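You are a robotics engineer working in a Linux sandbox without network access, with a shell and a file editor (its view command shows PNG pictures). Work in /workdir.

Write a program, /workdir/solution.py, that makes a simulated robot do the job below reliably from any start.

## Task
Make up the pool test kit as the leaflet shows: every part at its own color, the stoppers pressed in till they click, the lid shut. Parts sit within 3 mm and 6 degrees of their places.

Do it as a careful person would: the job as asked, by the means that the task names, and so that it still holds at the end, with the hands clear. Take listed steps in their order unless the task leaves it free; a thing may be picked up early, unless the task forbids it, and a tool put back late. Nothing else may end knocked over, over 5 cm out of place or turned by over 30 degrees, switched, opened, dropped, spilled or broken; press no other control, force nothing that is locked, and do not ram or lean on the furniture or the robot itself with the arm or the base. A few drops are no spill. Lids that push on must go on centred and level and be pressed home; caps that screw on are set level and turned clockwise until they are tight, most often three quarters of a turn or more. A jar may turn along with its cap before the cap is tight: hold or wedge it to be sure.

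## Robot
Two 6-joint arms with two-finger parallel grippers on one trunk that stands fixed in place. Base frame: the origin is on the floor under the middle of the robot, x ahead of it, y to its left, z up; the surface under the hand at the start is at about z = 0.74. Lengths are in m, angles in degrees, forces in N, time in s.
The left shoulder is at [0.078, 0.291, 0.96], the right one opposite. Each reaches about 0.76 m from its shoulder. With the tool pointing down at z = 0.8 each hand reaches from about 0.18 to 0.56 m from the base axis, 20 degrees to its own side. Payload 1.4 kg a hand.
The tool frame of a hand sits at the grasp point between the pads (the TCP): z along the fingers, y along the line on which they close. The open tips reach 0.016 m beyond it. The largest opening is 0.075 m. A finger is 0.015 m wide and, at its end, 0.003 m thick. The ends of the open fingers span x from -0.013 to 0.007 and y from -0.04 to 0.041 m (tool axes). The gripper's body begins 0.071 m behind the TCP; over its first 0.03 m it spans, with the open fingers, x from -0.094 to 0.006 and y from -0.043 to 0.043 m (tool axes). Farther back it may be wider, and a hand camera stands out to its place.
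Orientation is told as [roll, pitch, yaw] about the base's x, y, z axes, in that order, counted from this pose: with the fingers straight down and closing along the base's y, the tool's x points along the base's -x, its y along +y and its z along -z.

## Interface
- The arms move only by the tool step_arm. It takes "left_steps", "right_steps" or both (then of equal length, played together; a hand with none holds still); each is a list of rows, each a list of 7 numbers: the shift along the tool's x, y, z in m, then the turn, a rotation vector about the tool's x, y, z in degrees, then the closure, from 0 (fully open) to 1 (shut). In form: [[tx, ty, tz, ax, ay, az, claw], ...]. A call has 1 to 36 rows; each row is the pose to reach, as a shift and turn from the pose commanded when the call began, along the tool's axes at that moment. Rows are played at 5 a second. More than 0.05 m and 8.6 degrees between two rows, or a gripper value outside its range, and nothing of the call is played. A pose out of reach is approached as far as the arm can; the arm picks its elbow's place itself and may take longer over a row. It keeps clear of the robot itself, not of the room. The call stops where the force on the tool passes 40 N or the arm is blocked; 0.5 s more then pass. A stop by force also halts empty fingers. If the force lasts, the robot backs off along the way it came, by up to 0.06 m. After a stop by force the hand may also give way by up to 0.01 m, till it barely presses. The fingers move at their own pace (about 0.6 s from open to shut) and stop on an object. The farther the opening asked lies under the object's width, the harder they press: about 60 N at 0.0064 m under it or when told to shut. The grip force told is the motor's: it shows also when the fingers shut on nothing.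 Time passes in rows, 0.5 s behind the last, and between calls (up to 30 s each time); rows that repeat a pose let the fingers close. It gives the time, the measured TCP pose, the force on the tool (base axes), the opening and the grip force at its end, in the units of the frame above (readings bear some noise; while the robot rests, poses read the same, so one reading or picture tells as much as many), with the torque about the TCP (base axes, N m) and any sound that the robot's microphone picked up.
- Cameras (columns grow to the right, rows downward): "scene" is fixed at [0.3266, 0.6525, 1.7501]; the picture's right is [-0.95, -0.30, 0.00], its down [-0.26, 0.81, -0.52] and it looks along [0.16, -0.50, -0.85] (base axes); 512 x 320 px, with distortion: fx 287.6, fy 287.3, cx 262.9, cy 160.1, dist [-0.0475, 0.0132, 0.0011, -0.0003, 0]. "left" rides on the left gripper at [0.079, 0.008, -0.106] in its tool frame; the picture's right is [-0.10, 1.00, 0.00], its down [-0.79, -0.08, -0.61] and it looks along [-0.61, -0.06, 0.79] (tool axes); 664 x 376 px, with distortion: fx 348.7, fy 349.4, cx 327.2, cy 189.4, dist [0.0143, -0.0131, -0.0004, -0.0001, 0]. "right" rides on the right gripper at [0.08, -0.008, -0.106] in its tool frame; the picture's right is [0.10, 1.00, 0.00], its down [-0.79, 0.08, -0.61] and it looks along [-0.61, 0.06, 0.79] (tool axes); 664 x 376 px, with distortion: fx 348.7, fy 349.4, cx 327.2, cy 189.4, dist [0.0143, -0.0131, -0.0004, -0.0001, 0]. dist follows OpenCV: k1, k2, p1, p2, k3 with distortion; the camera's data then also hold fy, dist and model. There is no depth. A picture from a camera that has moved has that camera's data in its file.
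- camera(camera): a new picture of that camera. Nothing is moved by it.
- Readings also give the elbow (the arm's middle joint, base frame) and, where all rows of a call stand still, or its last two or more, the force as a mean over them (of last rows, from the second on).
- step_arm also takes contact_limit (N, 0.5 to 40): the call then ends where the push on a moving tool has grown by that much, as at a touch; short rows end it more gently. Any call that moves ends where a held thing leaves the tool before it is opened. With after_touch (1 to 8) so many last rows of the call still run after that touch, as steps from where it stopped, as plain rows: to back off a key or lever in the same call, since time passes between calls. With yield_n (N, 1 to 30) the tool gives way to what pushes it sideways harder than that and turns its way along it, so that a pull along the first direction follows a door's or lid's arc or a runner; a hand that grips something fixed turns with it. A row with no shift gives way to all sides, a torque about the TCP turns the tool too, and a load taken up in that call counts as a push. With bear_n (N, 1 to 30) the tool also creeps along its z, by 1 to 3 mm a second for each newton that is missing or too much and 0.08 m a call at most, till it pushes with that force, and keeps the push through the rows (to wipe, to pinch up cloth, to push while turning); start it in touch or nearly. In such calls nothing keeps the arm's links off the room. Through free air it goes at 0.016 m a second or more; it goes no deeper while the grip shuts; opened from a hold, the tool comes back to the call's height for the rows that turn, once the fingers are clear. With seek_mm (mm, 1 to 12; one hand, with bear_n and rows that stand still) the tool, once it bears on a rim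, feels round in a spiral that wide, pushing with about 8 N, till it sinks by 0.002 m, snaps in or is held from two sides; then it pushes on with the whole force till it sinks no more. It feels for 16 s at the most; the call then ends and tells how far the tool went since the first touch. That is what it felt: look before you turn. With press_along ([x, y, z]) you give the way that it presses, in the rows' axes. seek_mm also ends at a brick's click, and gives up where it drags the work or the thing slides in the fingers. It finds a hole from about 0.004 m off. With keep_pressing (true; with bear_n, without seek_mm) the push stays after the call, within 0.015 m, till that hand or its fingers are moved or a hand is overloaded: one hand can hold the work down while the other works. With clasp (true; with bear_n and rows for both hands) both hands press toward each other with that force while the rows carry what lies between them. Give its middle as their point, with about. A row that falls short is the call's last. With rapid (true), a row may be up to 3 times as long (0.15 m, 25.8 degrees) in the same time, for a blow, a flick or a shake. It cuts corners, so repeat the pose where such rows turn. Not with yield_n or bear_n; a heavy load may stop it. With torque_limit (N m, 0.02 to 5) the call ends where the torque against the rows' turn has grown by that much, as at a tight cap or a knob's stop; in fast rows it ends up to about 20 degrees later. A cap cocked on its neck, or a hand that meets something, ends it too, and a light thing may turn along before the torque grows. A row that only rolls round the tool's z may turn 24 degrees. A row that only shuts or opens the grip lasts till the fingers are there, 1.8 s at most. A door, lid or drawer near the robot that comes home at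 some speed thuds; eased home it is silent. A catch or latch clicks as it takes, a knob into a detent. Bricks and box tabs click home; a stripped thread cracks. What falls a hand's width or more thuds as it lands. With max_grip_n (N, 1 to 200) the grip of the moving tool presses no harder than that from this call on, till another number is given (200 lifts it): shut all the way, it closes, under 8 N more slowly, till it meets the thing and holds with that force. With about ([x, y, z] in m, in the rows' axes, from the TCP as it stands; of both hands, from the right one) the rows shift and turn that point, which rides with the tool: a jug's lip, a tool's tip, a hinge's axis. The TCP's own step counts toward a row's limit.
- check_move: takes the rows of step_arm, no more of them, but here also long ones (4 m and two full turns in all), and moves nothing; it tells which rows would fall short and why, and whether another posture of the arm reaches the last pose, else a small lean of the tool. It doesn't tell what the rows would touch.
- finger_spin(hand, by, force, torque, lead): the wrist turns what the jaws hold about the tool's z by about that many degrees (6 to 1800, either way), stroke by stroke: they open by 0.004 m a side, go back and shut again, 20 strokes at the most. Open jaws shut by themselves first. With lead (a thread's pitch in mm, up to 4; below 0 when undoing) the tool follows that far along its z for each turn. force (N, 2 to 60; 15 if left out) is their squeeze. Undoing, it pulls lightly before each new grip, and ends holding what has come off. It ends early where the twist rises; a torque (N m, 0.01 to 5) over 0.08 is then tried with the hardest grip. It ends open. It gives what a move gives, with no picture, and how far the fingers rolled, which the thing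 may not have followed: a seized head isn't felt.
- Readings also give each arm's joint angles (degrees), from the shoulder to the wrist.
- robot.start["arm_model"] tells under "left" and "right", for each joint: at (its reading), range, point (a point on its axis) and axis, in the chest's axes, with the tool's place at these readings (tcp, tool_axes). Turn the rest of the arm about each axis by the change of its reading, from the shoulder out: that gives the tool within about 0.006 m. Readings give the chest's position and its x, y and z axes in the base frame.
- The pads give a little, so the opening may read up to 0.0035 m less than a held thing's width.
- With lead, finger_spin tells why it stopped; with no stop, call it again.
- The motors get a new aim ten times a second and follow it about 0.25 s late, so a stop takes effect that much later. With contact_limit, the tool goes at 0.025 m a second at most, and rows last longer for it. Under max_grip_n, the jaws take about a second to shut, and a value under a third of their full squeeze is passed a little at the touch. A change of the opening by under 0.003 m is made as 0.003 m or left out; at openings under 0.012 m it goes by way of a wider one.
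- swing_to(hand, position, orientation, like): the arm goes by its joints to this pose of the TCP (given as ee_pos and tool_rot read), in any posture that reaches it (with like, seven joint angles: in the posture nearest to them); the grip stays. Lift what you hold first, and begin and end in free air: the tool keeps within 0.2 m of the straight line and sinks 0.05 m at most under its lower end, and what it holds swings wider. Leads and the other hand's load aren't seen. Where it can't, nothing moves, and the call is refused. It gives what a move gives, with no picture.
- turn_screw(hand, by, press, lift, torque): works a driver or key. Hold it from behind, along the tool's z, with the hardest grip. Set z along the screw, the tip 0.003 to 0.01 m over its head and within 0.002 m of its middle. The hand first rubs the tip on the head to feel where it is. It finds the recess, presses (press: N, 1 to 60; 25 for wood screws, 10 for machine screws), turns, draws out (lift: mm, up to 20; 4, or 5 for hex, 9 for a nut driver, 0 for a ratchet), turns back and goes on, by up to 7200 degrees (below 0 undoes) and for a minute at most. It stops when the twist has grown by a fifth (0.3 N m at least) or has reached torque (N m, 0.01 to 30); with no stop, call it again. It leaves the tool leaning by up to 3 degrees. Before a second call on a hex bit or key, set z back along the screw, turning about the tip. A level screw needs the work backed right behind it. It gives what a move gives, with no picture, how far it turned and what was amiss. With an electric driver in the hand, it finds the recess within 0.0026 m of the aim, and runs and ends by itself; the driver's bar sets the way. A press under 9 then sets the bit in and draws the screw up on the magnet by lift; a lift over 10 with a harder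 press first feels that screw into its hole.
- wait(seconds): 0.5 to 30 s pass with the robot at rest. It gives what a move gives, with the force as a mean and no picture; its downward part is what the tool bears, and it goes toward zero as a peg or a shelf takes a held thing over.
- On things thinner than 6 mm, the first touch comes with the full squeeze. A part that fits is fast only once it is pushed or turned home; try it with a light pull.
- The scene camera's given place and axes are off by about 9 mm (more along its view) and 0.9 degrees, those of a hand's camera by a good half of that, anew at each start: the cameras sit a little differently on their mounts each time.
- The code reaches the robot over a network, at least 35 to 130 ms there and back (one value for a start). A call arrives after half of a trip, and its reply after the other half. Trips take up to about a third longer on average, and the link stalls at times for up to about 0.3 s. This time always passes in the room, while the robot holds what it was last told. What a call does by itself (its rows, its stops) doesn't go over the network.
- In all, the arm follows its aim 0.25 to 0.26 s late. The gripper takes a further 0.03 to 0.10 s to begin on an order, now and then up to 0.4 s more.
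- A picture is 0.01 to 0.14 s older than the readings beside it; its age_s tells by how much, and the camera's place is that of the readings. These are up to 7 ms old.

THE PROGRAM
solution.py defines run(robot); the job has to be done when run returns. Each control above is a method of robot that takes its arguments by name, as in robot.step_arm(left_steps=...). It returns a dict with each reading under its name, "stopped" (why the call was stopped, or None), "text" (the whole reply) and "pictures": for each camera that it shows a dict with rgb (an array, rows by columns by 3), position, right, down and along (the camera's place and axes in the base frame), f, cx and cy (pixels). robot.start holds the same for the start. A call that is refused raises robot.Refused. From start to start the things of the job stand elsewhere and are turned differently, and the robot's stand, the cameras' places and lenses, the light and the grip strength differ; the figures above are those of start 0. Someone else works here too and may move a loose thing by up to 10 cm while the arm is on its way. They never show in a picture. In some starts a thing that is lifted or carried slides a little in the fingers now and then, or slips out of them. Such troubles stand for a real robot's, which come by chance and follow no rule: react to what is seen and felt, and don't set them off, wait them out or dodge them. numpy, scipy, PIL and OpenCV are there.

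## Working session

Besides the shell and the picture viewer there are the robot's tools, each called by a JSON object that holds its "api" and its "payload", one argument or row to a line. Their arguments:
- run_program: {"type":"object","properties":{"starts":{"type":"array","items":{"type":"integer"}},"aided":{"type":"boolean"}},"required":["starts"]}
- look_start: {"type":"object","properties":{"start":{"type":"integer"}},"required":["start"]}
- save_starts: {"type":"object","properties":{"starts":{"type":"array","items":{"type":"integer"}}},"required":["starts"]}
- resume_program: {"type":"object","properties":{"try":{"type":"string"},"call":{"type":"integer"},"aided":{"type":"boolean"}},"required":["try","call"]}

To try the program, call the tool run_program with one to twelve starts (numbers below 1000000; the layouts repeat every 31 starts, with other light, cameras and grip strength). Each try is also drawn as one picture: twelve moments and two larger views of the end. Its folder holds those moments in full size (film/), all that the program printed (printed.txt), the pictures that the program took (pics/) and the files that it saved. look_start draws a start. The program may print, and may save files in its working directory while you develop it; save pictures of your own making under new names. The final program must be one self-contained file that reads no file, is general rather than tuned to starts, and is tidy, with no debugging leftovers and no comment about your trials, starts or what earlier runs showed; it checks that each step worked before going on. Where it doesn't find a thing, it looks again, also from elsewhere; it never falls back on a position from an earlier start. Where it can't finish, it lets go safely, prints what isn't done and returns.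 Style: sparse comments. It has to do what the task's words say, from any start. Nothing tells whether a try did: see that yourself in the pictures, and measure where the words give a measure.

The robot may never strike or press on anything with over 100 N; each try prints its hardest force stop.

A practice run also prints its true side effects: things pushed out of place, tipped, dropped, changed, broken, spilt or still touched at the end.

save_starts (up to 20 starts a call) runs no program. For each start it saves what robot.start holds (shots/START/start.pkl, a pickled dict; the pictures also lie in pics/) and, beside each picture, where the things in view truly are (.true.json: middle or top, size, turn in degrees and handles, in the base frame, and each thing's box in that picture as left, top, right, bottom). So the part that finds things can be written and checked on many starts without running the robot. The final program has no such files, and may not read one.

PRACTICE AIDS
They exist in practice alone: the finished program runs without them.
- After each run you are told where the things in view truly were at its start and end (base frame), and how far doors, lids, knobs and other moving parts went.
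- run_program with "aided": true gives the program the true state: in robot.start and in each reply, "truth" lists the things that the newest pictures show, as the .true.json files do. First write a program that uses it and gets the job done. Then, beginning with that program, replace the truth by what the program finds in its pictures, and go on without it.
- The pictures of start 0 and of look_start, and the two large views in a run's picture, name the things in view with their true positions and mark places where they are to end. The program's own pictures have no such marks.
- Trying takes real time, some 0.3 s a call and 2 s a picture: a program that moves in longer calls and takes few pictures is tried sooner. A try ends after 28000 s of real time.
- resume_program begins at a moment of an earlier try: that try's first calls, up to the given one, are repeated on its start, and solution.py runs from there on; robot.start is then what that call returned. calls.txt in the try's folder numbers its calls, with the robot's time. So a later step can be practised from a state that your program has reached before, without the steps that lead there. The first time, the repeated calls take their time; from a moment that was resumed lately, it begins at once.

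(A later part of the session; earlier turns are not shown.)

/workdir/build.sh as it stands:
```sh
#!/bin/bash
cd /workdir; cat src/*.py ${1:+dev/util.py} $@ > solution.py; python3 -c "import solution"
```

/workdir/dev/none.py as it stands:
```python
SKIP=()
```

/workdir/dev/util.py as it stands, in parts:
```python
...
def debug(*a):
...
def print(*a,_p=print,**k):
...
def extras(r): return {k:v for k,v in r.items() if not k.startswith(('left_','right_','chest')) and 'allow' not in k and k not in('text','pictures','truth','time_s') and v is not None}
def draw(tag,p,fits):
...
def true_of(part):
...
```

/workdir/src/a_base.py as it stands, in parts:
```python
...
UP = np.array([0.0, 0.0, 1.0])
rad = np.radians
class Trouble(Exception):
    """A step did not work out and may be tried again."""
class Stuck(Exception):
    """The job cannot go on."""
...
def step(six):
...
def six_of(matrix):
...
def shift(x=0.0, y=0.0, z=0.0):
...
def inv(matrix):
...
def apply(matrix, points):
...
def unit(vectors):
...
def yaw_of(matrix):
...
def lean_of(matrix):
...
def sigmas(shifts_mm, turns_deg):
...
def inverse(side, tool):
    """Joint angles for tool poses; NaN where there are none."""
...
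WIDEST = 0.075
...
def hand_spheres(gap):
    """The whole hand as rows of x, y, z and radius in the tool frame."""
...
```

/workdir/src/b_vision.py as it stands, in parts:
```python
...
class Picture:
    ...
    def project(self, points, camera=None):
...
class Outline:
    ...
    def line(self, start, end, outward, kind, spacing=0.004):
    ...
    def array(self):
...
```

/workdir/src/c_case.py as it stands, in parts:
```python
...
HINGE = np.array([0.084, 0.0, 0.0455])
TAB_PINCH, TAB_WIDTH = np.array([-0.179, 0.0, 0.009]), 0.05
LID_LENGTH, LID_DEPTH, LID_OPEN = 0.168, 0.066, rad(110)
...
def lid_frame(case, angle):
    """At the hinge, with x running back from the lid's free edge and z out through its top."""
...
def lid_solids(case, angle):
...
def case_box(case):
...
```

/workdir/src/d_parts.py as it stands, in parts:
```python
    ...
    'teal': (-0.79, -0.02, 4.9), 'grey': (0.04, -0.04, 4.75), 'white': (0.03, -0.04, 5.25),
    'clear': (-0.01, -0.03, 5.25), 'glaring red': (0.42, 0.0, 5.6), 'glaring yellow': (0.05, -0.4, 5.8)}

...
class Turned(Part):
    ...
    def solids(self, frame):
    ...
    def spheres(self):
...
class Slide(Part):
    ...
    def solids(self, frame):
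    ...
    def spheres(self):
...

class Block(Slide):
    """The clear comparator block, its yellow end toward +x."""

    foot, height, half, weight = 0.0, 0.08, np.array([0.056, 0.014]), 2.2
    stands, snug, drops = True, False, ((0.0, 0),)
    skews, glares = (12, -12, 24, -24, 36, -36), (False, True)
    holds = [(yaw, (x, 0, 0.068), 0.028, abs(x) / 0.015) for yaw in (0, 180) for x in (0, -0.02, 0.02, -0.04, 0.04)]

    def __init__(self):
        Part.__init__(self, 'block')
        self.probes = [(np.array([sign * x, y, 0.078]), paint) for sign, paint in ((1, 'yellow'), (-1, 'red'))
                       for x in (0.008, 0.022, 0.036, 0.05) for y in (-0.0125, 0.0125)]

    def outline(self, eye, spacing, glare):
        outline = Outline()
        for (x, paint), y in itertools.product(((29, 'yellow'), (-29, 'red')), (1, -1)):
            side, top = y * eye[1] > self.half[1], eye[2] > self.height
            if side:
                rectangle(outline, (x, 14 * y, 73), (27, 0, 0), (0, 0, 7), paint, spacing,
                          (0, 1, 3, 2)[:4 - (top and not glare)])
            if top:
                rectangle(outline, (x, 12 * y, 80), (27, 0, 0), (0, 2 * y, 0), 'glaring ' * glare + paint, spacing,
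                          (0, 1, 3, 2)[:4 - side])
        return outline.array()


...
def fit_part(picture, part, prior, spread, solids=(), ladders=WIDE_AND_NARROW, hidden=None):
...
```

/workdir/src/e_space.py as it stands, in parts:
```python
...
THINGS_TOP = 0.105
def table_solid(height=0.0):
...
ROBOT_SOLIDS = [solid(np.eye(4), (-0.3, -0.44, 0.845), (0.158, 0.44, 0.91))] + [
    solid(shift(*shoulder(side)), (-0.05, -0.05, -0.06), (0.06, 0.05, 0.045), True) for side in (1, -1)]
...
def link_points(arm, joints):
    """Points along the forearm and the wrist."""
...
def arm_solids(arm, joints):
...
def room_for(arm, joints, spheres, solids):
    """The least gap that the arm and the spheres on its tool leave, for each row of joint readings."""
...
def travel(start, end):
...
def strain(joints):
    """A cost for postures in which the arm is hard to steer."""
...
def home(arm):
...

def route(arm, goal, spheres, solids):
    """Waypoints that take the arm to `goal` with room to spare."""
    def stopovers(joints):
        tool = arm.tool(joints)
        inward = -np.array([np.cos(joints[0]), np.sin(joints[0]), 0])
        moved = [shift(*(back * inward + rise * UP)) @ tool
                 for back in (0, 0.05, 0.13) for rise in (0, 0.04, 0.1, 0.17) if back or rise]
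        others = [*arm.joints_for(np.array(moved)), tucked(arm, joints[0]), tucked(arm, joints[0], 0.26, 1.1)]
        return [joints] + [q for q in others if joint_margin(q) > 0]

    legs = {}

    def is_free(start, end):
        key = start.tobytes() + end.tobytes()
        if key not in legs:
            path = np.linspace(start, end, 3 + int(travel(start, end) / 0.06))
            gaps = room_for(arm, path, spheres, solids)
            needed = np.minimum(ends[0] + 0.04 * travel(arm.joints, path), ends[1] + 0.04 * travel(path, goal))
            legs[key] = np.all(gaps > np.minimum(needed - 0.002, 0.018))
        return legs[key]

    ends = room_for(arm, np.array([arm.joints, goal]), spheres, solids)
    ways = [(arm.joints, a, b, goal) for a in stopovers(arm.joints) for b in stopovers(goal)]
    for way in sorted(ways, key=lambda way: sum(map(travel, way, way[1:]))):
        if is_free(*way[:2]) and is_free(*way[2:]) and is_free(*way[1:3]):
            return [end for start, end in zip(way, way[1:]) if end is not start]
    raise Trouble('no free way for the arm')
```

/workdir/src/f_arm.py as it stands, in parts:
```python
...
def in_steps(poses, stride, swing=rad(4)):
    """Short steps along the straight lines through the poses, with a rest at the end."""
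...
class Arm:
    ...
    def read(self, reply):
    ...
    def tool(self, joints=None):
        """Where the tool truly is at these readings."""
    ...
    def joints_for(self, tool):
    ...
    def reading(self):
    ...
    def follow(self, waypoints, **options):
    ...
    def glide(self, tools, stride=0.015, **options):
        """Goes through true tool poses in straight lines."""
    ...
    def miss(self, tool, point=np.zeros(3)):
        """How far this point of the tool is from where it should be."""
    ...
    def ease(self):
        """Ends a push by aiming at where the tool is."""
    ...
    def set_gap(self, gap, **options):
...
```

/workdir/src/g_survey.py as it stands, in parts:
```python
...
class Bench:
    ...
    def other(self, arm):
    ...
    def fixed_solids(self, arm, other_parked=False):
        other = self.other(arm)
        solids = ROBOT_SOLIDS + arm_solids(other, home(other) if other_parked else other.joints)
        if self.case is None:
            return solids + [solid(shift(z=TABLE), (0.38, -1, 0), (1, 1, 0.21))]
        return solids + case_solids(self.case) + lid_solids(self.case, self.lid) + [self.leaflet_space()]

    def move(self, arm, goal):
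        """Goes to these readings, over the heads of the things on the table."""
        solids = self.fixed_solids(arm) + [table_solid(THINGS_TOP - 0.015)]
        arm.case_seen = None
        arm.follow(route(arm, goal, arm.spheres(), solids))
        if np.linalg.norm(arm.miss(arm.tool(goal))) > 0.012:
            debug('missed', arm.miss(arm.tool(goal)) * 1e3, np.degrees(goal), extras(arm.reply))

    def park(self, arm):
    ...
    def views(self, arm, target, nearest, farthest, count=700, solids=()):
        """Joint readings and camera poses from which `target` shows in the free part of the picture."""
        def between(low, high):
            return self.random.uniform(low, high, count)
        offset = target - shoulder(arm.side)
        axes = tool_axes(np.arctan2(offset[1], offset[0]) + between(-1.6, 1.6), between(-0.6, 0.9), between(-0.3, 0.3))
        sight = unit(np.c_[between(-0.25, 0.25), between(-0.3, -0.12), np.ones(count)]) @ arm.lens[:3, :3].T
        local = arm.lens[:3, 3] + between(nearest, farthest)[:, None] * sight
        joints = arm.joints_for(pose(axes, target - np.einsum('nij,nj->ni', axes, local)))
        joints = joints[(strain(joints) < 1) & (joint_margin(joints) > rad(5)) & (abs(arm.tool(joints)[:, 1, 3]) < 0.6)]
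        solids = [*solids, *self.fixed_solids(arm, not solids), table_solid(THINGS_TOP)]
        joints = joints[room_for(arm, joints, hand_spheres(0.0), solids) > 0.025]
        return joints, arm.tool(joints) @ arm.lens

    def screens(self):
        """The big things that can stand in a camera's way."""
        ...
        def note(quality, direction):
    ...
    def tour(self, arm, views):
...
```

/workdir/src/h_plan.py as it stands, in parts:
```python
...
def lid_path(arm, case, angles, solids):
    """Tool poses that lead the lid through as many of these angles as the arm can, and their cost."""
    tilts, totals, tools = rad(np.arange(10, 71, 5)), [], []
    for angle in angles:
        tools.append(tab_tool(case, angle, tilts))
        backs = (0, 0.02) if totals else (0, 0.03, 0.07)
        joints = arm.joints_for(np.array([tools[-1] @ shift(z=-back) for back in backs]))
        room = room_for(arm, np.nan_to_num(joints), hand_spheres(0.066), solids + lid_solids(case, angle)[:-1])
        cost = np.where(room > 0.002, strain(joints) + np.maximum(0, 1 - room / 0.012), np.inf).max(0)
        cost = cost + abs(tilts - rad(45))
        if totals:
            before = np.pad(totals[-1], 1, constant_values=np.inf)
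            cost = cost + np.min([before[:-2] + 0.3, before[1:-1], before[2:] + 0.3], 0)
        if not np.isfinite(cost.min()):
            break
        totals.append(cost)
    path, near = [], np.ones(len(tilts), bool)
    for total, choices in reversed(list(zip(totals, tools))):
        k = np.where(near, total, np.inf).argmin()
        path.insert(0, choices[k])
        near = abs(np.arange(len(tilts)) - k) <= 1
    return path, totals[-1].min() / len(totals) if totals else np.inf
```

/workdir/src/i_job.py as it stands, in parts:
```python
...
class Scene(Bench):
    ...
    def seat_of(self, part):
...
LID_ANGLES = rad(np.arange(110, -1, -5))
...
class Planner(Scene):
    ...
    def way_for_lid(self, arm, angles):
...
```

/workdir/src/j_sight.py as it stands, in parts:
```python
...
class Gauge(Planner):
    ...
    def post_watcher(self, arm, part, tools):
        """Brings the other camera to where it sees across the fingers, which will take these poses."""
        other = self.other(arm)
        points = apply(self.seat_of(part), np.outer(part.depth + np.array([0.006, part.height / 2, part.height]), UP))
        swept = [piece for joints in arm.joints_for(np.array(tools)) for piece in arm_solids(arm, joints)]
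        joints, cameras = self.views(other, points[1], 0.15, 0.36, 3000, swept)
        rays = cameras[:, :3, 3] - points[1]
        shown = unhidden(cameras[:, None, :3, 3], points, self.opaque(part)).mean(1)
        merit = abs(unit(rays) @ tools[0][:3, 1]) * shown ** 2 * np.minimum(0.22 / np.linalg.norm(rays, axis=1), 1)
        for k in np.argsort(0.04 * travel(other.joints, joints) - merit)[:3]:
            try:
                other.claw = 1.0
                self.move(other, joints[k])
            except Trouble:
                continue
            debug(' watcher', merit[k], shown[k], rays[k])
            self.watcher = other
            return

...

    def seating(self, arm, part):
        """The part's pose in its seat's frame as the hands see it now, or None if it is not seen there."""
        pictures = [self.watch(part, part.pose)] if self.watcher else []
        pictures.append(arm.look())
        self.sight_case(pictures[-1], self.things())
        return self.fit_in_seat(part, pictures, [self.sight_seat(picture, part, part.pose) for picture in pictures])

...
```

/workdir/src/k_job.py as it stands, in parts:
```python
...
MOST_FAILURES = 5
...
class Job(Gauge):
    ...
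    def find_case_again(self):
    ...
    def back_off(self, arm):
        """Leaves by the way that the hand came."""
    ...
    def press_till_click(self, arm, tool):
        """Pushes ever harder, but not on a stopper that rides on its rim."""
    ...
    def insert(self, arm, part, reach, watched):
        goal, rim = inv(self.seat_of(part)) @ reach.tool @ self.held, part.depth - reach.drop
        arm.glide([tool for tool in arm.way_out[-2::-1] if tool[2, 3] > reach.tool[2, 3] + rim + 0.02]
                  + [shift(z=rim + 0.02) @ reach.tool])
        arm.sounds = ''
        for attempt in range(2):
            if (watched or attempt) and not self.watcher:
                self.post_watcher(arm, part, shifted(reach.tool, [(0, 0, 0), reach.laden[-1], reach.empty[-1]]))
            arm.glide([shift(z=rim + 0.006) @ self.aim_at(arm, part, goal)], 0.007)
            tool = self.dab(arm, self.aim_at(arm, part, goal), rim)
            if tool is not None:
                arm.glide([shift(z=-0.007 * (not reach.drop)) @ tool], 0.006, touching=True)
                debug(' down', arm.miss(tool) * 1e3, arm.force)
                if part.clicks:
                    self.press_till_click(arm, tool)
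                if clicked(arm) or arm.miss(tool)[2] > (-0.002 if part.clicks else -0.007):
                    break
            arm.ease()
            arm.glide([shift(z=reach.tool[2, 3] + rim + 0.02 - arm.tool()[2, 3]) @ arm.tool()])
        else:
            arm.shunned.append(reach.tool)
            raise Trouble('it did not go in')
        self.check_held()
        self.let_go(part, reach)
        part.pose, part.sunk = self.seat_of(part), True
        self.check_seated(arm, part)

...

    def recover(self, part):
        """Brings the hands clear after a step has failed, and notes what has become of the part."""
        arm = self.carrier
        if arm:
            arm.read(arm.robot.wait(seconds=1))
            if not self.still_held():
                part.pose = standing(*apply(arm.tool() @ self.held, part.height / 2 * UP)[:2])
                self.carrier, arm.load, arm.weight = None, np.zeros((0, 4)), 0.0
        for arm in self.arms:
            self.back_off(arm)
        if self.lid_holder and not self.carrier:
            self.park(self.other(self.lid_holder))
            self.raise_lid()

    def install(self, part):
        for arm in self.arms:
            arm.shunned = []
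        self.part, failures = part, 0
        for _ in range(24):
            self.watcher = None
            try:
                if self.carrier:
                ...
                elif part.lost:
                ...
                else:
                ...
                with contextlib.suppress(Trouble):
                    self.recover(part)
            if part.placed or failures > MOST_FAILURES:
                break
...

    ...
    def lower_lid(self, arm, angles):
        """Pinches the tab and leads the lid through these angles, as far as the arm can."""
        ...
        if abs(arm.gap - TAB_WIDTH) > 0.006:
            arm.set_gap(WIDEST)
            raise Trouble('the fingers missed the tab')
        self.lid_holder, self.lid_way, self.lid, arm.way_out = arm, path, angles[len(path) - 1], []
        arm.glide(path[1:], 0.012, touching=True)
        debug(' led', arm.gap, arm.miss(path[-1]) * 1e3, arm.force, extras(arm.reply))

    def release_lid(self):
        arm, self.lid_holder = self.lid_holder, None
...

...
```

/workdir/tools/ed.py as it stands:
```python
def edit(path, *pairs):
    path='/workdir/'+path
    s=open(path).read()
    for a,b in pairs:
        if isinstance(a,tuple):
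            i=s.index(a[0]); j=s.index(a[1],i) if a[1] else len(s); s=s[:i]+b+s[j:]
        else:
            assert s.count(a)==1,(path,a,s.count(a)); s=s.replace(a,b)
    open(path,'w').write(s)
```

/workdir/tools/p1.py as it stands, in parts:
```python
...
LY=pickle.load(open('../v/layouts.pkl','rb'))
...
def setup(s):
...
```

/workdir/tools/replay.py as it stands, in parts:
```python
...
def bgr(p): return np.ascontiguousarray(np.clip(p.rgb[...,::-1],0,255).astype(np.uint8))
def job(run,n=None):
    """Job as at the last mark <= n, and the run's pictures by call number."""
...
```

```bash
cd /workdir/tools; cat > l2.py <<'E'
from replay import *
S.debug=lambda*a:None
j,pics,L=job('026_start4',680)
for n in (665,669,673,693):
    if n in pics: print(n,[(t['name'][:9],t['centre'],t.get('tilt'),t.get('now')) for t in pics[n].truth if t['name'] in('stirrer','test kit lid','red reagent bottle') or 'case' in t['name']])
print([t for t in pics[693].truth if 'lid' in t['name']])
p=pics[693];im=cv2.resize(bgr(p),None,fx=2,fy=2)
for F,h,_ in lid_solids(j.case,0)[-1:]+[case_box(j.case),j.screens()[0]]:
    c=np.array(list(itertools.product((-1,1),repeat=3)))*h;px=p.project(apply(F,c))*2
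    for a,b in itertools.combinations(range(8),2):
        if (c[a]!=c[b]).sum()==1: cv2.line(im,tuple(px[a].astype(int)),tuple(px[b].astype(int)),(0,0,255))
cv2.imwrite('../v/m.png',im[::-1,::-1]);print(j.case)
E
rm -f ../v/m.png; python3 l2.py | cut -c1-700
```

```text
669 [('red reage', [0.545, 0.142, 0.786], 0, None), ('stirrer', [0.491, -0.091, 0.79], 0, None)]
673 [('red reage', [0.545, 0.142, 0.786], 0, None), ('stirrer', [0.491, -0.091, 0.79], 0, None)]
693 [('red reage', [0.575, 0.141, 0.786], 0, None), ('stirrer', [0.5, -0.088, 0.79], 6, None)]
[{'name': 'red color slide', 'centre': [0.46, 0.046, 0.796], 'size': [0.022, 0.004, 0.088], 'yaw': -94.0, 'tilt': 0, 'foot_top_z': [0.752, 0.84]}, {'name': 'yellow color slide', 'centre': [0.457, 0.018, 0.796], 'size': [0.022, 0.004, 0.088], 'yaw': -94.0, 'tilt': 0, 'foot_top_z': [0.752, 0.84]}]
[[ 1.    0.02  0.    0.49]
 [-0.02  1.    0.    0.02]
 [ 0.    0.    1.    0.74]
 [ 0.    0.    0.    1.  ]]
```

```bash
cd /workdir; python3 tools/call.py 026_start4 674 694 | cut -c1-230; ls runs/026_start4/film | tail -4; tail -22 runs/026_start4/calls.txt | tr '\n' ';'
```

```text
674 step_arm right 15 [  26.4 -337.4 -234.8   14.7  -10.1  -12.1    1. ] {} -> [ 269.1 -390.2 1015.2] [0.8, -10.2, -25.6] q [-24.0, -8.8, 0.0, 103.8, 74.9, 89.5, 1.6] gap 0.0 F [0.3, -0.3, 1.3]
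675 step_arm left 18 [-110.9 -475.9   45.3   17.7  -55.1   20.4    0. ] {} -> [572.9  29.8 986.7] [-2.9, -63.9, 4.1] q [35.3, 31.5, 0.0, 83.1, 6.6, 122.1, 19.2] gap 0.075 F [-1.6, 2.1, 0.1]
676 step_arm left 7 [ 0.8  0.9 70.8 -0.   0.5  0.5  0. ] {} -> [635.8  29.3 956.7] [-2.4, -64.1, 3.9] q [31.5, 45.7, 0.0, 66.8, 7.5, 119.1, 16.9] gap 0.075 F [-2.3, 0.9, -0.1]
677 step_arm left 2 [ 0. -0.  0. -0. -0. -0.  1.] {'max_grip_n': 15} -> [636.9  27.9 955.7] [-2.8, -63.8, 3.6] q [31.3, 46.0, 0.0, 66.4, 7.7, 118.2, 16.7] gap 0.0496 F [-2.1, 1.0, -0.2]
678 step_arm left 36 [ 185.5    6.5 -170.6   -0.6   19.6    0.2    1. ] {} -> [398.3  28.7 863.3] [-0.5, -43.4, 1.5] q [46.7, 21.5, 0.0, 113.0, 12.9, 120.4, 39.0] gap 0.0499 F [-1.3, 0.5, 1.5]
679 step_arm left 9 [ 55.    0.6  32.9   0.4 -20.   -0.    1. ] {} -> [382.1  28.  796.6] [-1.5, -62.7, 2.2] q [54.5, 32.1, 0.0, 133.3, -33.4, 136.7, 34.0] gap 0.0499 F [-0.4, -2.4, 1.2]
       {'heard': 'thud'}
680 step_arm left 3 [ 2.7 -0.6  4.3 -0.1 -0.2 -0.4  1. ] {} -> [382.9  27.6 796.4] [-1.2, -63.7, 2.3] q [54.8, 32.8, 0.0, 133.3, -34.9, 137.9, 33.7] gap 0.0499 F [-5.0, 2.5, 3.0]
681 step_arm left 2 [ 1.8 -0.6 -4.6  0.4  0.6  0.5  1. ] {} -> [382.6  27.3 796.6] [-1.2, -63.7, 2.3] q [54.9, 32.8, 0.0, 133.4, -34.8, 137.9, 33.7] gap 0.0499 F [-0.4, 1.2, -0.1]
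682 step_arm left 2 [ 0.   0.   0.  -0.   0.   0.   0.1] {} -> [382.6  27.3 796.6] [-1.2, -63.7, 2.3] q [54.9, 32.8, 0.0, 133.4, -34.8, 137.9, 33.7] gap 0.066 F [-0.2, 1.6, -0.5]
683 step_arm left 4 [  0.2   1.1 -21.7  -0.1  -0.    0.1   0.1] {} -> [364.7  27.4 804.6] [-1.2, -63.6, 2.1] q [57.4, 29.4, 0.0, 135.5, -31.7, 139.5, 36.2] gap 0.066 F [1.3, -0.6, 0.0]
684 step_arm left 16 [-152.6  368.3 -190.1  -17.3   54.4  -21.3    0.1] {} -> [ 253.3  396.8 1022.4] [1.3, -8.3, 27.6] q [-25.8, -9.3, 0.0, 102.5, 78.5, 91.5, 1.8] gap 0.066 F [0.2, 0.2, -0.9]
685 step_arm left 17 [  45.3 -311.8   70.8   23.2   -9.   100.9    1. ] {} -> [366.5 106.3 941.9] [1.8, -17.8, -76.2] q [31.9, 14.0, 0.0, 96.7, 55.1, 79.0, -42.7] gap 0.0015 F [-4.9, 3.5, -1.4]
686 wait right   {'seconds': 0.7} -> [ 268.6 -390.1 1015. ] [0.8, -10.1, -25.6] q [-24.0, -8.9, 0.0, 103.9, 74.9, 89.5, 1.5] gap 0.0 F [-0.6, -0.3, 0.3]
688 step_arm left 11 [-65.9 -34.5  71.   -8.9  30.5  46.6   1. ] {} -> [354.1  15.7 895.7] [10.9, 18.6, -118.1] q [57.7, 35.1, 0.0, 83.7, 60.6, 111.5, -62.3] gap 0.0 F [-0.5, 2.1, -0.6]
689 wait right   {'seconds': 0.7} -> [ 268.7 -390.1 1014.9] [0.8, -10.1, -25.6] q [-24.0, -8.9, 0.0, 103.9, 74.9, 89.5, 1.5] gap 0.0 F [-0.6, -0.1, 0.1]
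691 step_arm left 27 [   8.7   26.1   -4.9   10.8    4.1 -172.6    1. ] {} -> [377.6   7.9 903.4] [-5.4, -13.2, 52.6] q [42.1, 32.0, 0.0, 79.8, 63.7, 103.6, 93.5] gap 0.0 F [0.4, -0.9, 0.3]
692 wait right   {'seconds': 0.7} -> [ 268.7 -390.1 1014.9] [0.8, -10.1, -25.6] q [-24.0, -8.9, 0.0, 103.9, 74.9, 89.5, 1.5] gap 0.0 F [0.9, -0.2, 1.0]
694 step_arm left 16 [-253.4  327.1  -93.7   -1.9    6.    24.9    1. ] {} -> [ 253.7  396.4 1022.4] [1.3, -8.4, 27.6] q [-25.6, -9.4, 0.0, 102.6, 78.5, 91.6, 2.0] gap 0.0 F [1.7, -1.0, 0.5]
08_665s.png
09_916s.png
10_1018s.png
11_1184s.png
673 1129.7 s camera;674 1134.4 s step_arm;675 1139.0 s step_arm;676 1141.0 s step_arm;677 1143.8 s step_arm;678 1151.6 s step_arm;679 1154.0 s step_arm;680 1155.1 s step_arm;681 1156.1 s step_arm;682 1157.3 s step_arm;683 1158.6 s step_arm;684 1162.4 s step_arm;685 1167.0 s step_arm;686 1168.3 s wait;687 1168.3 s camera;688 1171.2 s step_arm;689 1172.5 s wait;690 1172.6 s camera;691 1178.6 s step_arm;692 1179.9 s wait;693 1179.9 s camera;694 1183.8 s step_arm;
```

View /workdir/v/m.png

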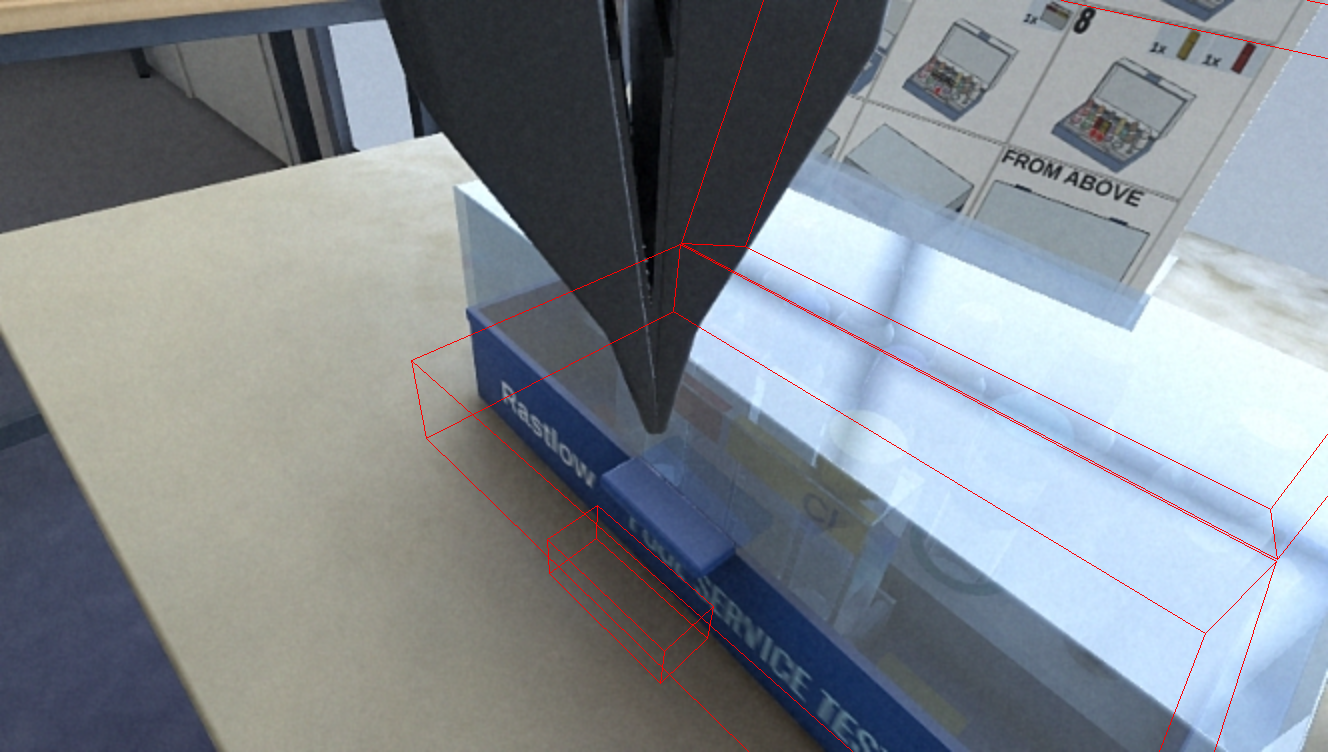

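```bash
cd /workdir/tools; cat > l3.py <<'E'
from replay import *
S.debug=lambda*a:None
j,pics,L=job('026_start4',680);a=j.arms[0]
M={n:(kw,r) for n,k,kw,r in L['moves']}
a.read(M[683][1]);aim=a.reading()
T=np.array([aim@step(np.r_[r[:3],rad(r[3:6])]) for r in M[684][0]['left_steps']]);q=inverse(1,T)
print((room_for(a,q,hand_spheres(.066),lid_solids(j.case,0))*1e3).round())
for b in j.arms: b.read(M[602][1])
l,r=j.arms;print('arms',room_for(l,l.joints[None],hand_spheres(0.),arm_solids(r,r.joints)),np.degrees(l.joints),np.degrees(r.joints))
P=[np.r_[link_points(b,b.joints),apply(b.tool(),np.array([[0,0,0],[-.044,0,-.07],[-.044,0,-.12],[.086,0,-.114]]))] for b in j.arms]
D=np.linalg.norm(P[0][:,None]-P[1],axis=2);print(D.min(),np.unravel_index(D.argmin(),D.shape));print((D[4:,4:]*1e3).round())
E
python3 l3.py
```

```text
[-3. -5. -7. -7. -5. -3. 30. 30. 30. 30. 30. 30. 30. 30. 30. 30.]
arms [0.03] [-67.79  13.66  11.35  59.45  44.8  -86.66] [ 36.    44.81 -19.38  54.09  14.   -51.09]
0.15922844739454214 (np.int64(9), np.int64(1))
[[261. 277. 297. 408. 351. 321. 366.]
 [251. 263. 279. 379. 326. 299. 342.]
 [247. 254. 265. 351. 304. 280. 320.]
 [225. 206. 191. 196. 173. 176. 219.]
 [197. 191. 192. 258. 212. 196. 248.]
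 [219. 220. 228. 306. 259. 239. 283.]
 [325. 317. 313. 327. 311. 309. 320.]]
```

```bash
cd /workdir/tools; cat > e.py <<'E'
from ed import edit
edit('src/e_space.py',
('''def route(arm, goal, spheres, solids):
    """Waypoints that take the arm to `goal` with room to spare."""
''','''def route(arm, goal, groups):
    """Waypoints that take the arm to `goal` with room to spare from each group of solids."""
    def rooms(path):
        return np.array([room_for(arm, path, arm.spheres(), solids) for solids in groups])

'''),
('''            gaps = room_for(arm, path, spheres, solids)
            needed = np.minimum(ends[0] + 0.04 * travel(arm.joints, path), ends[1] + 0.04 * travel(path, goal))
            legs[key] = np.all(gaps > np.minimum(needed - 0.002, 0.018))''',
'''            needed = np.minimum(ends[:, :1] + 0.04 * travel(arm.joints, path), ends[:, 1:] + 0.04 * travel(path, goal))
            legs[key] = np.all(rooms(path) > np.minimum(needed - 0.002, 0.018))'''),
('''    ends = room_for(arm, np.array([arm.joints, goal]), spheres, solids)''','''    ends = rooms(np.array([arm.joints, goal]))'''))
edit('src/g_survey.py',
('''        solids = self.fixed_solids(arm) + [table_solid(THINGS_TOP - 0.015)]
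        arm.case_seen = None
        arm.follow(route(arm, goal, arm.spheres(), solids))
''','''        arm.case_seen = None
        arm.follow(route(arm, goal, [ROBOT_SOLIDS, self.fixed_solids(arm), [table_solid(THINGS_TOP - 0.015)]]))
'''),
('''        solids = ROBOT_SOLIDS + arm_solids(other, home(other) if other_parked else other.joints)''','''        solids = arm_solids(other, home(other) if other_parked else other.joints)'''),
('''        solids = [*solids, *self.fixed_solids(arm, not solids), table_solid(THINGS_TOP)]''','''        solids = [*solids, *ROBOT_SOLIDS, *self.fixed_solids(arm, not solids), table_solid(THINGS_TOP)]'''))
edit('src/h_plan.py',
('''        backs = (0, 0.02) if totals else (0, 0.03, 0.07)''','''        backs = (0,) if totals else (0, 0.03, 0.07)'''),
('''np.where(room > 0.002, strain(joints) + np.maximum(0, 1 - room / 0.012), np.inf)''','''np.where(room > 0.001, strain(joints) + np.maximum(0, 1 - room / 0.012), np.inf)'''))
edit('src/c_case.py',('np.array([-0.179, 0.0, 0.009]), 0.05','np.array([-0.18, 0.0, 0.01]), 0.05'))
edit('src/d_parts.py',
("'clear': (-0.01, -0.03, 5.25), ","'tab': (-0.25, 0.4, 4.8), 'clear': (-0.01, -0.03, 5.25),\n    "),
('''class Block(Slide):''','''class Tab(Slide):
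    """The only part of the clear lid that shows well."""

    height, half = 0.004, np.array([0.0095, 0.025])
    place = shift(-0.1755, 0, 0.008)


class Block(Slide):'''))
edit('src/j_sight.py',
('''        for k in np.argsort(0.04''','''        apart = link_points(other, joints)[:, :, None] - np.array([frame[:3, 3] for frame, _, _ in swept])
        merit *= np.clip(np.linalg.norm(apart, axis=-1).min((1, 2)) / 0.19, 0, 1) ** 2
        for k in np.argsort(0.04'''),
('''    def seating(self''','''    def tab_shows(self, angle):
        """Looks from either side whether the lid stands at this angle."""
        place = lid_frame(self.case, angle) @ Tab.place
        for arm in self.arms:
            joints, cameras = self.views(arm, place[:3, 3], 0.2, 0.4, 2000)
            rays = unit(cameras[:, :3, 3] - place[:3, 3]) @ self.case[:3, :3]
            wanted = unit(np.array([-np.sin(angle), arm.side, 1]))
            for picture in self.tour(arm, list(joints[np.argsort(-rays @ wanted)[:1]])):
                fit = fit_part(picture, Tab('tab'), place, sigmas(4, 1))
                debug(' tab', angle, fit.share, fit.hits, six_of(inv(place) @ fit.pose) * 1e3, true_of(self.parts['stirrer']))
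                draw('lid', picture, [fit])
                if fit.share > 0.5 and fit.hits > 15 and np.linalg.norm((fit.pose - place)[:3, 3]) < 0.012:
                    return True
        return False

    def seating(self'''))
edit('src/k_job.py',
('''                if part.clicks:
                    self.press_till_click(arm, tool)
''','''                if part.clicks:
                    self.watcher = None
                    self.park(self.other(arm))
                    self.press_till_click(arm, tool)
'''),
('''            arm.set_gap(WIDEST)
            raise Trouble('the fingers missed the tab')''','''            arm.set_gap(WIDEST)
            self.back_off(arm)
            self.find_case_again()
            raise Trouble('the fingers missed the tab')'''),
('''        arm.glide(path[1:], 0.012, touching=True)
''','''        arm.glide(path[1:-1] + in_steps(path[-2:], 0.003), 0.012, touching=True)
'''),
(('''    def release_lid(self):''',None),'''    def release_lid(self, angle, way_out):
        arm, self.lid_holder, self.lid = self.lid_holder, None, angle
        arm.ease()
        arm.set_gap(0.066)
        debug(' released', arm.sounds)
        with contextlib.suppress(Trouble):
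            arm.glide([shift(*way_out) @ arm.tool()], 0.01)
        self.park(arm)

    def raise_lid(self):
        arm = self.lid_holder
        nearest = np.argmin([np.linalg.norm(arm.miss(tool)) for tool in self.lid_way])
        arm.glide(self.lid_way[nearest::-1], 0.012, touching=True)
        debug(' raised', arm.gap, arm.miss(self.lid_way[0]) * 1e3, arm.force, extras(arm.reply))
        slipped = abs(arm.gap - TAB_WIDTH) > 0.006
        self.release_lid(LID_OPEN, -0.03 * arm.tool()[:3, 2])
        if slipped and not self.tab_shows(LID_OPEN):
            self.lid = 0.0
            raise Stuck('the lid fell shut')

    def shut_lid(self):
        for _ in range(4):
            ways = [(*self.way_for_lid(arm, LID_ANGLES), arm) for arm in self.arms]
            _, _, arm = min(ways, key=lambda way: way[1] - len(way[0]))
            try:
                self.park(self.other(arm))
                arm.sounds = ''
                self.lower_lid(arm, LID_ANGLES)
            except Trouble as trouble:
                print(f'lid: {trouble}.')
                self.back_off(arm)
            if self.lid_holder:
                self.release_lid(0.0, 0.06 * UP)
                if self.tab_shows(0.0) or not self.tab_shows(LID_OPEN) and self.tab_shows(0.0):
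                    return
                self.lid = LID_OPEN
        raise Stuck('the lid is not seen shut')


'''))
E
python3 e.py; cd ..; ./build.sh dev/none.py; cd tools; cat > l1.py <<'E'
from p1 import *
for s in LY:
    j=setup(s)
    for n,p in j.parts.items(): j.rack.members.pop(p,None);p.placed=True;j.note(p,j.seat_of(p))
    w=[j.way_for_lid(a,LID_ANGLES) for a in j.arms]
    print(s,np.round(j.case[:2,3],3),round(np.degrees(yaw_of(j.case))),[110-5*(len(x[0])-1) for x in w],[round(np.degrees(lean_of(-x[0][-1]))) for x in w if x[0]])
E
python3 l1.py
```

```text
0 [0.49 0.12] -1 [0, 115] [45]
1 [ 0.44 -0.07] 0 [0, 0] [45, 45]
2 [0.44 0.07] 0 [0, 0] [45, 45]
3 [0.33 0.03] 3 [20, 20] [25, 25]
4 [0.5  0.03] 0 [0, 0] [45, 45]
5 [ 0.44 -0.02] -1 [0, 0] [45, 45]
6 [0.48 0.04] 2 [0, 0] [45, 45]
7 [ 0.38 -0.03] -2 [20, 20] [25, 25]
8 [ 0.49 -0.08] 0 [0, 0] [45, 45]
9 [ 0.33 -0.03] -1 [20, 20] [25, 25]
10 [ 0.44 -0.02] 1 [0, 0] [45, 45]
13 [ 0.35 -0.02] -2 [20, 20] [25, 25]
14 [0.48 0.03] 0 [0, 0] [45, 45]
15 [ 0.52 -0.04] -8 [0, 0] [45, 45]
16 [ 0.44 -0.01] -2 [0, 0] [45, 45]
17 [ 0.43 -0.08] -1 [0, 0] [45, 45]
18 [0.4  0.12] -1 [0, 0] [50, 50]
19 [0.48 0.07] -1 [0, 0] [45, 45]
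```

```bash
cd /workdir/tools; cat > e.py <<'E'
from ed import edit
edit('src/h_plan.py',
('''        backs = (0,) if totals else (0, 0.03, 0.07)
        joints = arm.joints_for(np.array([tools[-1] @ shift(z=-back) for back in backs]))
''','''        away = [shift(z=z) @ tools[-1] if totals else tools[-1] @ shift(z=-z) for z in (0, 0.03, 0.07)]
        joints = arm.joints_for(np.array(away[:2] if angle > rad(25) and totals else away))
'''))
edit('src/k_job.py',
('''            self.lid = 0.0
            raise Stuck('the lid fell shut')
''','''            self.lid = 0.0
'''),
('''            if part.placed or failures > MOST_FAILURES:''','''            if self.lid == 0:
                raise Stuck('the lid fell shut')
            if part.placed or failures > MOST_FAILURES:'''),
(('''                self.lower_lid(arm, LID_ANGLES)
''','''        raise Stuck('the lid is not seen shut')'''),'''                self.lower_lid(arm, LID_ANGLES)
                self.release_lid(0.0, 0.06 * UP)
            except Trouble as trouble:
                print(f'lid: {trouble}.')
                self.recover(None)
            if self.lid == 0 and (self.tab_shows(0.0) or not self.tab_shows(LID_OPEN) and self.tab_shows(0.0)):
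                return
            self.lid = LID_OPEN
'''),
('''    def recover(self, part):
        """Brings the hands clear after a step has failed, and notes what has become of the part."""
        arm = self.carrier
''','''    def recover(self):
        """Brings the hands clear after a step has failed, and notes what has become of the part."""
        arm, part = self.carrier, self.part
'''),
('self.recover(part)','self.recover()'),('self.recover(None)','self.recover()'))
E
python3 e.py; cd ..; ./build.sh dev/none.py; cd tools; python3 l1.py | tr '\n' ';'
```

```text
0 [0.49 0.12] -1 [0, 115] [45];1 [ 0.44 -0.07] 0 [0, 0] [45, 45];2 [0.44 0.07] 0 [0, 0] [45, 45];3 [0.33 0.03] 3 [20, 20] [25, 25];4 [0.5  0.03] 0 [0, 0] [45, 45];5 [ 0.44 -0.02] -1 [0, 0] [45, 45];6 [0.48 0.04] 2 [0, 0] [45, 45];7 [ 0.38 -0.03] -2 [20, 20] [25, 25];8 [ 0.49 -0.08] 0 [0, 0] [45, 45];9 [ 0.33 -0.03] -1 [20, 20] [25, 25];10 [ 0.44 -0.02] 1 [0, 0] [45, 45];13 [ 0.35 -0.02] -2 [20, 20] [25, 25];14 [0.48 0.03] 0 [0, 0] [45, 45];15 [ 0.52 -0.04] -8 [0, 0] [45, 45];16 [ 0.44 -0.01] -2 [0, 0] [45, 45];17 [ 0.43 -0.08] -1 [0, 0] [45, 45];18 [0.4  0.12] -1 [15, 15] [25, 25];19 [0.48 0.07] -1 [0, 0] [45, 45];
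```

{"api": "run_program", "payload": {
  "starts": [3,6,8,9],
  "aided": true
}}

```text
start 3: the program ran to its end; ended at 1506 s after 791 calls; force stops 0; side effects: none; picture: runs/027_start3/film.png
truly, at the start (base frame, m): green reagent bottle middle [0.256, 0.367, 0.782], turned -45.0 degrees; red reagent bottle middle [0.453, 0.33, 0.782], turned -100.0 degrees; purple reagent bottle middle [0.187, -0.06, 0.782], turned 56.0 degrees; yellow reagent bottle middle [0.557, 0.08, 0.782], turned -54.0 degrees; black reagent bottle middle [0.381, 0.314, 0.782], turned 24.0 degrees; pink reagent bottle middle [0.411, 0.231, 0.782], turned 59.0 degrees; orange reagent bottle middle [0.206, 0.056, 0.782], turned 1.0 degrees; large brown reagent bottle middle [0.569, -0.369, 0.788], turned -126.0 degrees; large white reagent bottle middle [0.484, -0.182, 0.788], turned -164.0 degrees; twin comparator block middle [0.194, -0.269, 0.78], turned -82.0 degrees; red color slide middle [0.346, -0.246, 0.79], turned -75.0 degrees; yellow color slide middle [0.333, -0.197, 0.79], turned -75.0 degrees; sample tube middle [0.552, -0.107, 0.778], turned 101.0 degrees; stirrer middle [0.36, -0.294, 0.792], turned -75.0 degrees; red stopper middle [0.251, -0.206, 0.751], turned -42.0 degrees; yellow stopper middle [0.214, -0.116, 0.751], turned 161.0 degrees
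truly, at the end (base frame, m): green reagent bottle middle [0.342, 0.097, 0.786], turned 167.0 degrees; red reagent bottle middle [0.395, 0.142, 0.786], turned -149.0 degrees; purple reagent bottle middle [0.341, 0.005, 0.786], turned 158.0 degrees; yellow reagent bottle middle [0.395, 0.004, 0.786], turned -42.0 degrees; black reagent bottle middle [0.395, 0.05, 0.786], turned -23.0 degrees; blue reagent bottle middle [0.342, 0.052, 0.786], turned -129.0 degrees; pink reagent bottle middle [0.343, 0.143, 0.786], turned -18.0 degrees; orange reagent bottle middle [0.395, 0.098, 0.786], turned -47.0 degrees; large brown reagent bottle middle [0.391, -0.041, 0.792], turned -3.0 degrees; large white reagent bottle middle [0.392, -0.09, 0.792], turned 148.0 degrees; twin comparator block middle [0.288, 0.025, 0.784], turned -90.0 degrees; sample tube middle [0.341, -0.04, 0.782], turned 125.0 degrees; stirrer middle [0.34, -0.091, 0.79], turned -40.0 degrees; red stopper middle [0.251, -0.206, 0.751], turned -42.0 degrees; yellow stopper middle [0.214, -0.116, 0.751], turned 161.0 degrees; teal stopper middle [0.341, -0.04, 0.823], turned 52.0 degrees
truly, parts that move: test kit lid turns from 0 (shut) to 110 (open) degrees: 110 at the start, 25.6 to 110 on the way, 110 at the end
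purple: the left arm was stopped: out of reach.
purple: the left arm was stopped: out of reach.
purple: the left arm was stopped: out of reach.
yellow stopper: the left arm was stopped: out of reach.
yellow stopper: the left arm was stopped: out of reach.
yellow stopper: the right arm was stopped: out of reach.
yellow stopper: the left arm was stopped: out of reach.
yellow stopper: the left arm was stopped: out of reach.
yellow stopper: the left arm was stopped: out of reach.
Stopped: the yellow stopper could not be put in its place. Not done: yellow stopper, red stopper, the lid.

start 6: the program ran to its end; ended at 1148 s after 656 calls; force stops 0; side effects: none; picture: runs/027_start6/film.png
truly, at the start (base frame, m): green reagent bottle middle [0.558, 0.389, 0.782], turned 62.0 degrees; red reagent bottle middle [0.363, -0.004, 0.782], turned 24.0 degrees; purple reagent bottle middle [0.448, 0.401, 0.782], turned 42.0 degrees; yellow reagent bottle middle [0.625, 0.27, 0.782], turned 42.0 degrees; black reagent bottle middle [0.377, 0.439, 0.782], turned -2.0 degrees; blue reagent bottle middle [0.403, 0.256, 0.782], turned -56.0 degrees; pink reagent bottle middle [0.507, 0.281, 0.782], turned 128.0 degrees; orange reagent bottle middle [0.374, 0.167, 0.782], turned 116.0 degrees; large brown reagent bottle middle [0.598, -0.338, 0.788], turned 37.0 degrees; large white reagent bottle middle [0.695, -0.385, 0.788], turned 25.0 degrees; twin comparator block middle [0.653, -0.229, 0.78], turned 82.0 degrees; red color slide middle [0.51, -0.275, 0.79], turned -76.0 degrees; yellow color slide middle [0.498, -0.226, 0.79], turned -76.0 degrees; sample tube middle [0.411, -0.218, 0.778], turned 26.0 degrees; stirrer middle [0.524, -0.323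, 0.792], turned -76.0 degrees; red stopper middle [0.342, -0.248, 0.751], turned 8.0 degrees
truly, at the end (base frame, m): green reagent bottle middle [0.493, 0.097, 0.786], turned -15.0 degrees; red reagent bottle middle [0.545, 0.143, 0.786], turned 16.0 degrees; purple reagent bottle middle [0.492, 0.006, 0.786], turned -15.0 degrees; yellow reagent bottle middle [0.545, 0.004, 0.786], turned 34.0 degrees; black reagent bottle middle [0.544, 0.051, 0.786], turned -70.0 degrees; blue reagent bottle middle [0.493, 0.051, 0.786], turned -114.0 degrees; pink reagent bottle middle [0.493, 0.144, 0.786], turned 61.0 degrees; orange reagent bottle middle [0.545, 0.097, 0.786], turned 107.0 degrees; large brown reagent bottle middle [0.543, -0.042, 0.792], turned 119.0 degrees; large white reagent bottle middle [0.542, -0.091, 0.792], turned 87.0 degrees; twin comparator block middle [0.438, 0.026, 0.784], turned -90.0 degrees; red color slide middle [0.437, 0.041, 0.796], turned -90.0 degrees; yellow color slide middle [0.437, 0.012, 0.796], turned -89.0 degrees; sample tube middle [0.491, -0.04, 0.782], turned 40.0 degrees; red stopper middle [0.438, 0.066, 0.827], turned 62.0 degrees; yellow stopper middle [0.438, -0.014, 0.827], turned -165.0 degrees
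yellow stopper: it was not between the fingers.
The kit is made up and its lid is shut.

start 8: the program ran to its end; ended at 1124 s after 649 calls; force stops 0; side effects: none; picture: runs/027_start8/film.png
truly, at the start (base frame, m): green reagent bottle middle [0.456, 0.266, 0.782], turned -2.0 degrees; red reagent bottle middle [0.377, 0.248, 0.782], turned -140.0 degrees; purple reagent bottle middle [0.527, 0.344, 0.782], turned -6.0 degrees; yellow reagent bottle middle [0.642, 0.21, 0.782], turned -20.0 degrees; black reagent bottle middle [0.456, 0.183, 0.782], turned -141.0 degrees; blue reagent bottle middle [0.698, 0.113, 0.782], turned -110.0 degrees; pink reagent bottle middle [0.645, 0.307, 0.782], turned -42.0 degrees; orange reagent bottle middle [0.549, 0.136, 0.782], turned -153.0 degrees; large brown reagent bottle middle [0.693, -0.244, 0.788], turned 166.0 degrees; large white reagent bottle middle [0.365, -0.329, 0.788], turned -68.0 degrees; twin comparator block middle [0.563, -0.526, 0.78], turned -160.0 degrees; red color slide middle [0.525, -0.358, 0.79], turned -99.0 degrees; yellow color slide middle [0.533, -0.308, 0.79], turned -99.0 degrees; sample tube middle [0.437, -0.344, 0.778], turned -91.0 degrees; stirrer middle [0.519, -0.407, 0.792], turned -99.0 degrees; red stopper middle [0.407, -0.412, 0.751], turned -59.0 degrees
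truly, at the end (base frame, m): green reagent bottle middle [0.493, -0.004, 0.786], turned -42.0 degrees; red reagent bottle middle [0.545, 0.042, 0.786], turned -180.0 degrees; purple reagent bottle middle [0.493, -0.096, 0.786], turned -56.0 degrees; yellow reagent bottle middle [0.545, -0.095, 0.786], turned -31.0 degrees; black reagent bottle middle [0.545, -0.049, 0.786], turned -152.0 degrees; blue reagent bottle middle [0.493, -0.05, 0.786], turned -110.0 degrees; pink reagent bottle middle [0.494, 0.042, 0.786], turned -102.0 degrees; orange reagent bottle middle [0.545, -0.004, 0.786], turned -173.0 degrees; large brown reagent bottle middle [0.54, -0.141, 0.792], turned 121.0 degrees; large white reagent bottle middle [0.542, -0.192, 0.792], turned -9.0 degrees; twin comparator block middle [0.437, -0.075, 0.784], turned -90.0 degrees; red color slide middle [0.437, -0.06, 0.796], turned -90.0 degrees; yellow color slide middle [0.437, -0.089, 0.796], turned -90.0 degrees; sample tube middle [0.491, -0.141, 0.782], turned -63.0 degrees; stirrer middle [0.491, -0.19, 0.79], turned -70.0 degrees; red stopper middle [0.437, -0.035, 0.827], turned 38.0 degrees
brown: the right arm was stopped: out of reach.
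The kit is made up and its lid is shut.

start 9: the program ran to its end; ended at 759 s after 423 calls; force stops 0; side effects: none; picture: runs/027_start9/film.png
truly, at the start (base frame, m): green reagent bottle middle [0.214, 0.326, 0.782], turned -123.0 degrees; red reagent bottle middle [0.275, 0.227, 0.782], turned 0.0 degrees; purple reagent bottle middle [0.337, 0.309, 0.782], turned 72.0 degrees; yellow reagent bottle middle [0.396, 0.244, 0.782], turned 40.0 degrees; black reagent bottle middle [0.403, 0.181, 0.782], turned -5.0 degrees; blue reagent bottle middle [0.393, 0.339, 0.782], turned 117.0 degrees; pink reagent bottle middle [0.531, 0.092, 0.782], turned 79.0 degrees; orange reagent bottle middle [0.449, 0.234, 0.782], turned -72.0 degrees; large brown reagent bottle middle [0.524, -0.236, 0.788], turned -49.0 degrees; large white reagent bottle middle [0.524, -0.314, 0.788], turned -32.0 degrees; twin comparator block middle [0.357, -0.472, 0.78], turned -56.0 degrees; red color slide middle [0.427, -0.322, 0.79], turned -98.0 degrees; yellow color slide middle [0.434, -0.273, 0.79], turned -98.0 degrees; stirrer middle [0.422, -0.372, 0.792], turned -98.0 degrees; red stopper middle [0.291, -0.337, 0.751], turned 7.0 degrees; yellow stopper middle [0.312, -0.225, 0.751], turned -169.0 degrees
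truly, at the end (base frame, m): red reagent bottle middle [0.393, 0.093, 0.786], turned -30.0 degrees; purple reagent bottle middle [0.341, -0.046, 0.786], turned 41.0 degrees; yellow reagent bottle middle [0.395, -0.045, 0.786], turned 9.0 degrees; black reagent bottle middle [0.394, 0.0, 0.786], turned -47.0 degrees; blue reagent bottle middle [0.341, 0.0, 0.786], turned 36.0 degrees; orange reagent bottle middle [0.395, 0.047, 0.786], turned -102.0 degrees; large brown reagent bottle middle [0.392, -0.09, 0.792], turned 10.0 degrees; large white reagent bottle middle [0.392, -0.142, 0.792], turned 17.0 degrees; twin comparator block middle [0.357, -0.472, 0.78], turned -56.0 degrees; red color slide middle [0.427, -0.322, 0.79], turned -98.0 degrees; yellow color slide middle [0.434, -0.272, 0.79], turned -98.0 degrees; sample tube middle [0.341, -0.091, 0.782], turned -5.0 degrees; stirrer middle [0.341, -0.142, 0.79], turned -61.0 degrees; red stopper middle [0.291, -0.337, 0.751], turned 7.0 degrees; yellow stopper middle [0.312, -0.225, 0.751], turned -169.0 degrees; teal stopper middle [0.173, -0.371, 0.751], turned 88.0 degrees
truly, parts that move: test kit lid turns from 0 (shut) to 110 (open) degrees: 110 at the start, 110 to 110 on the way, 110 at the end
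Stopped: no grip brings the teal stopper to its place. Not done: teal stopper, block, yellow slide, red slide, yellow stopper, red stopper, the lid.
```

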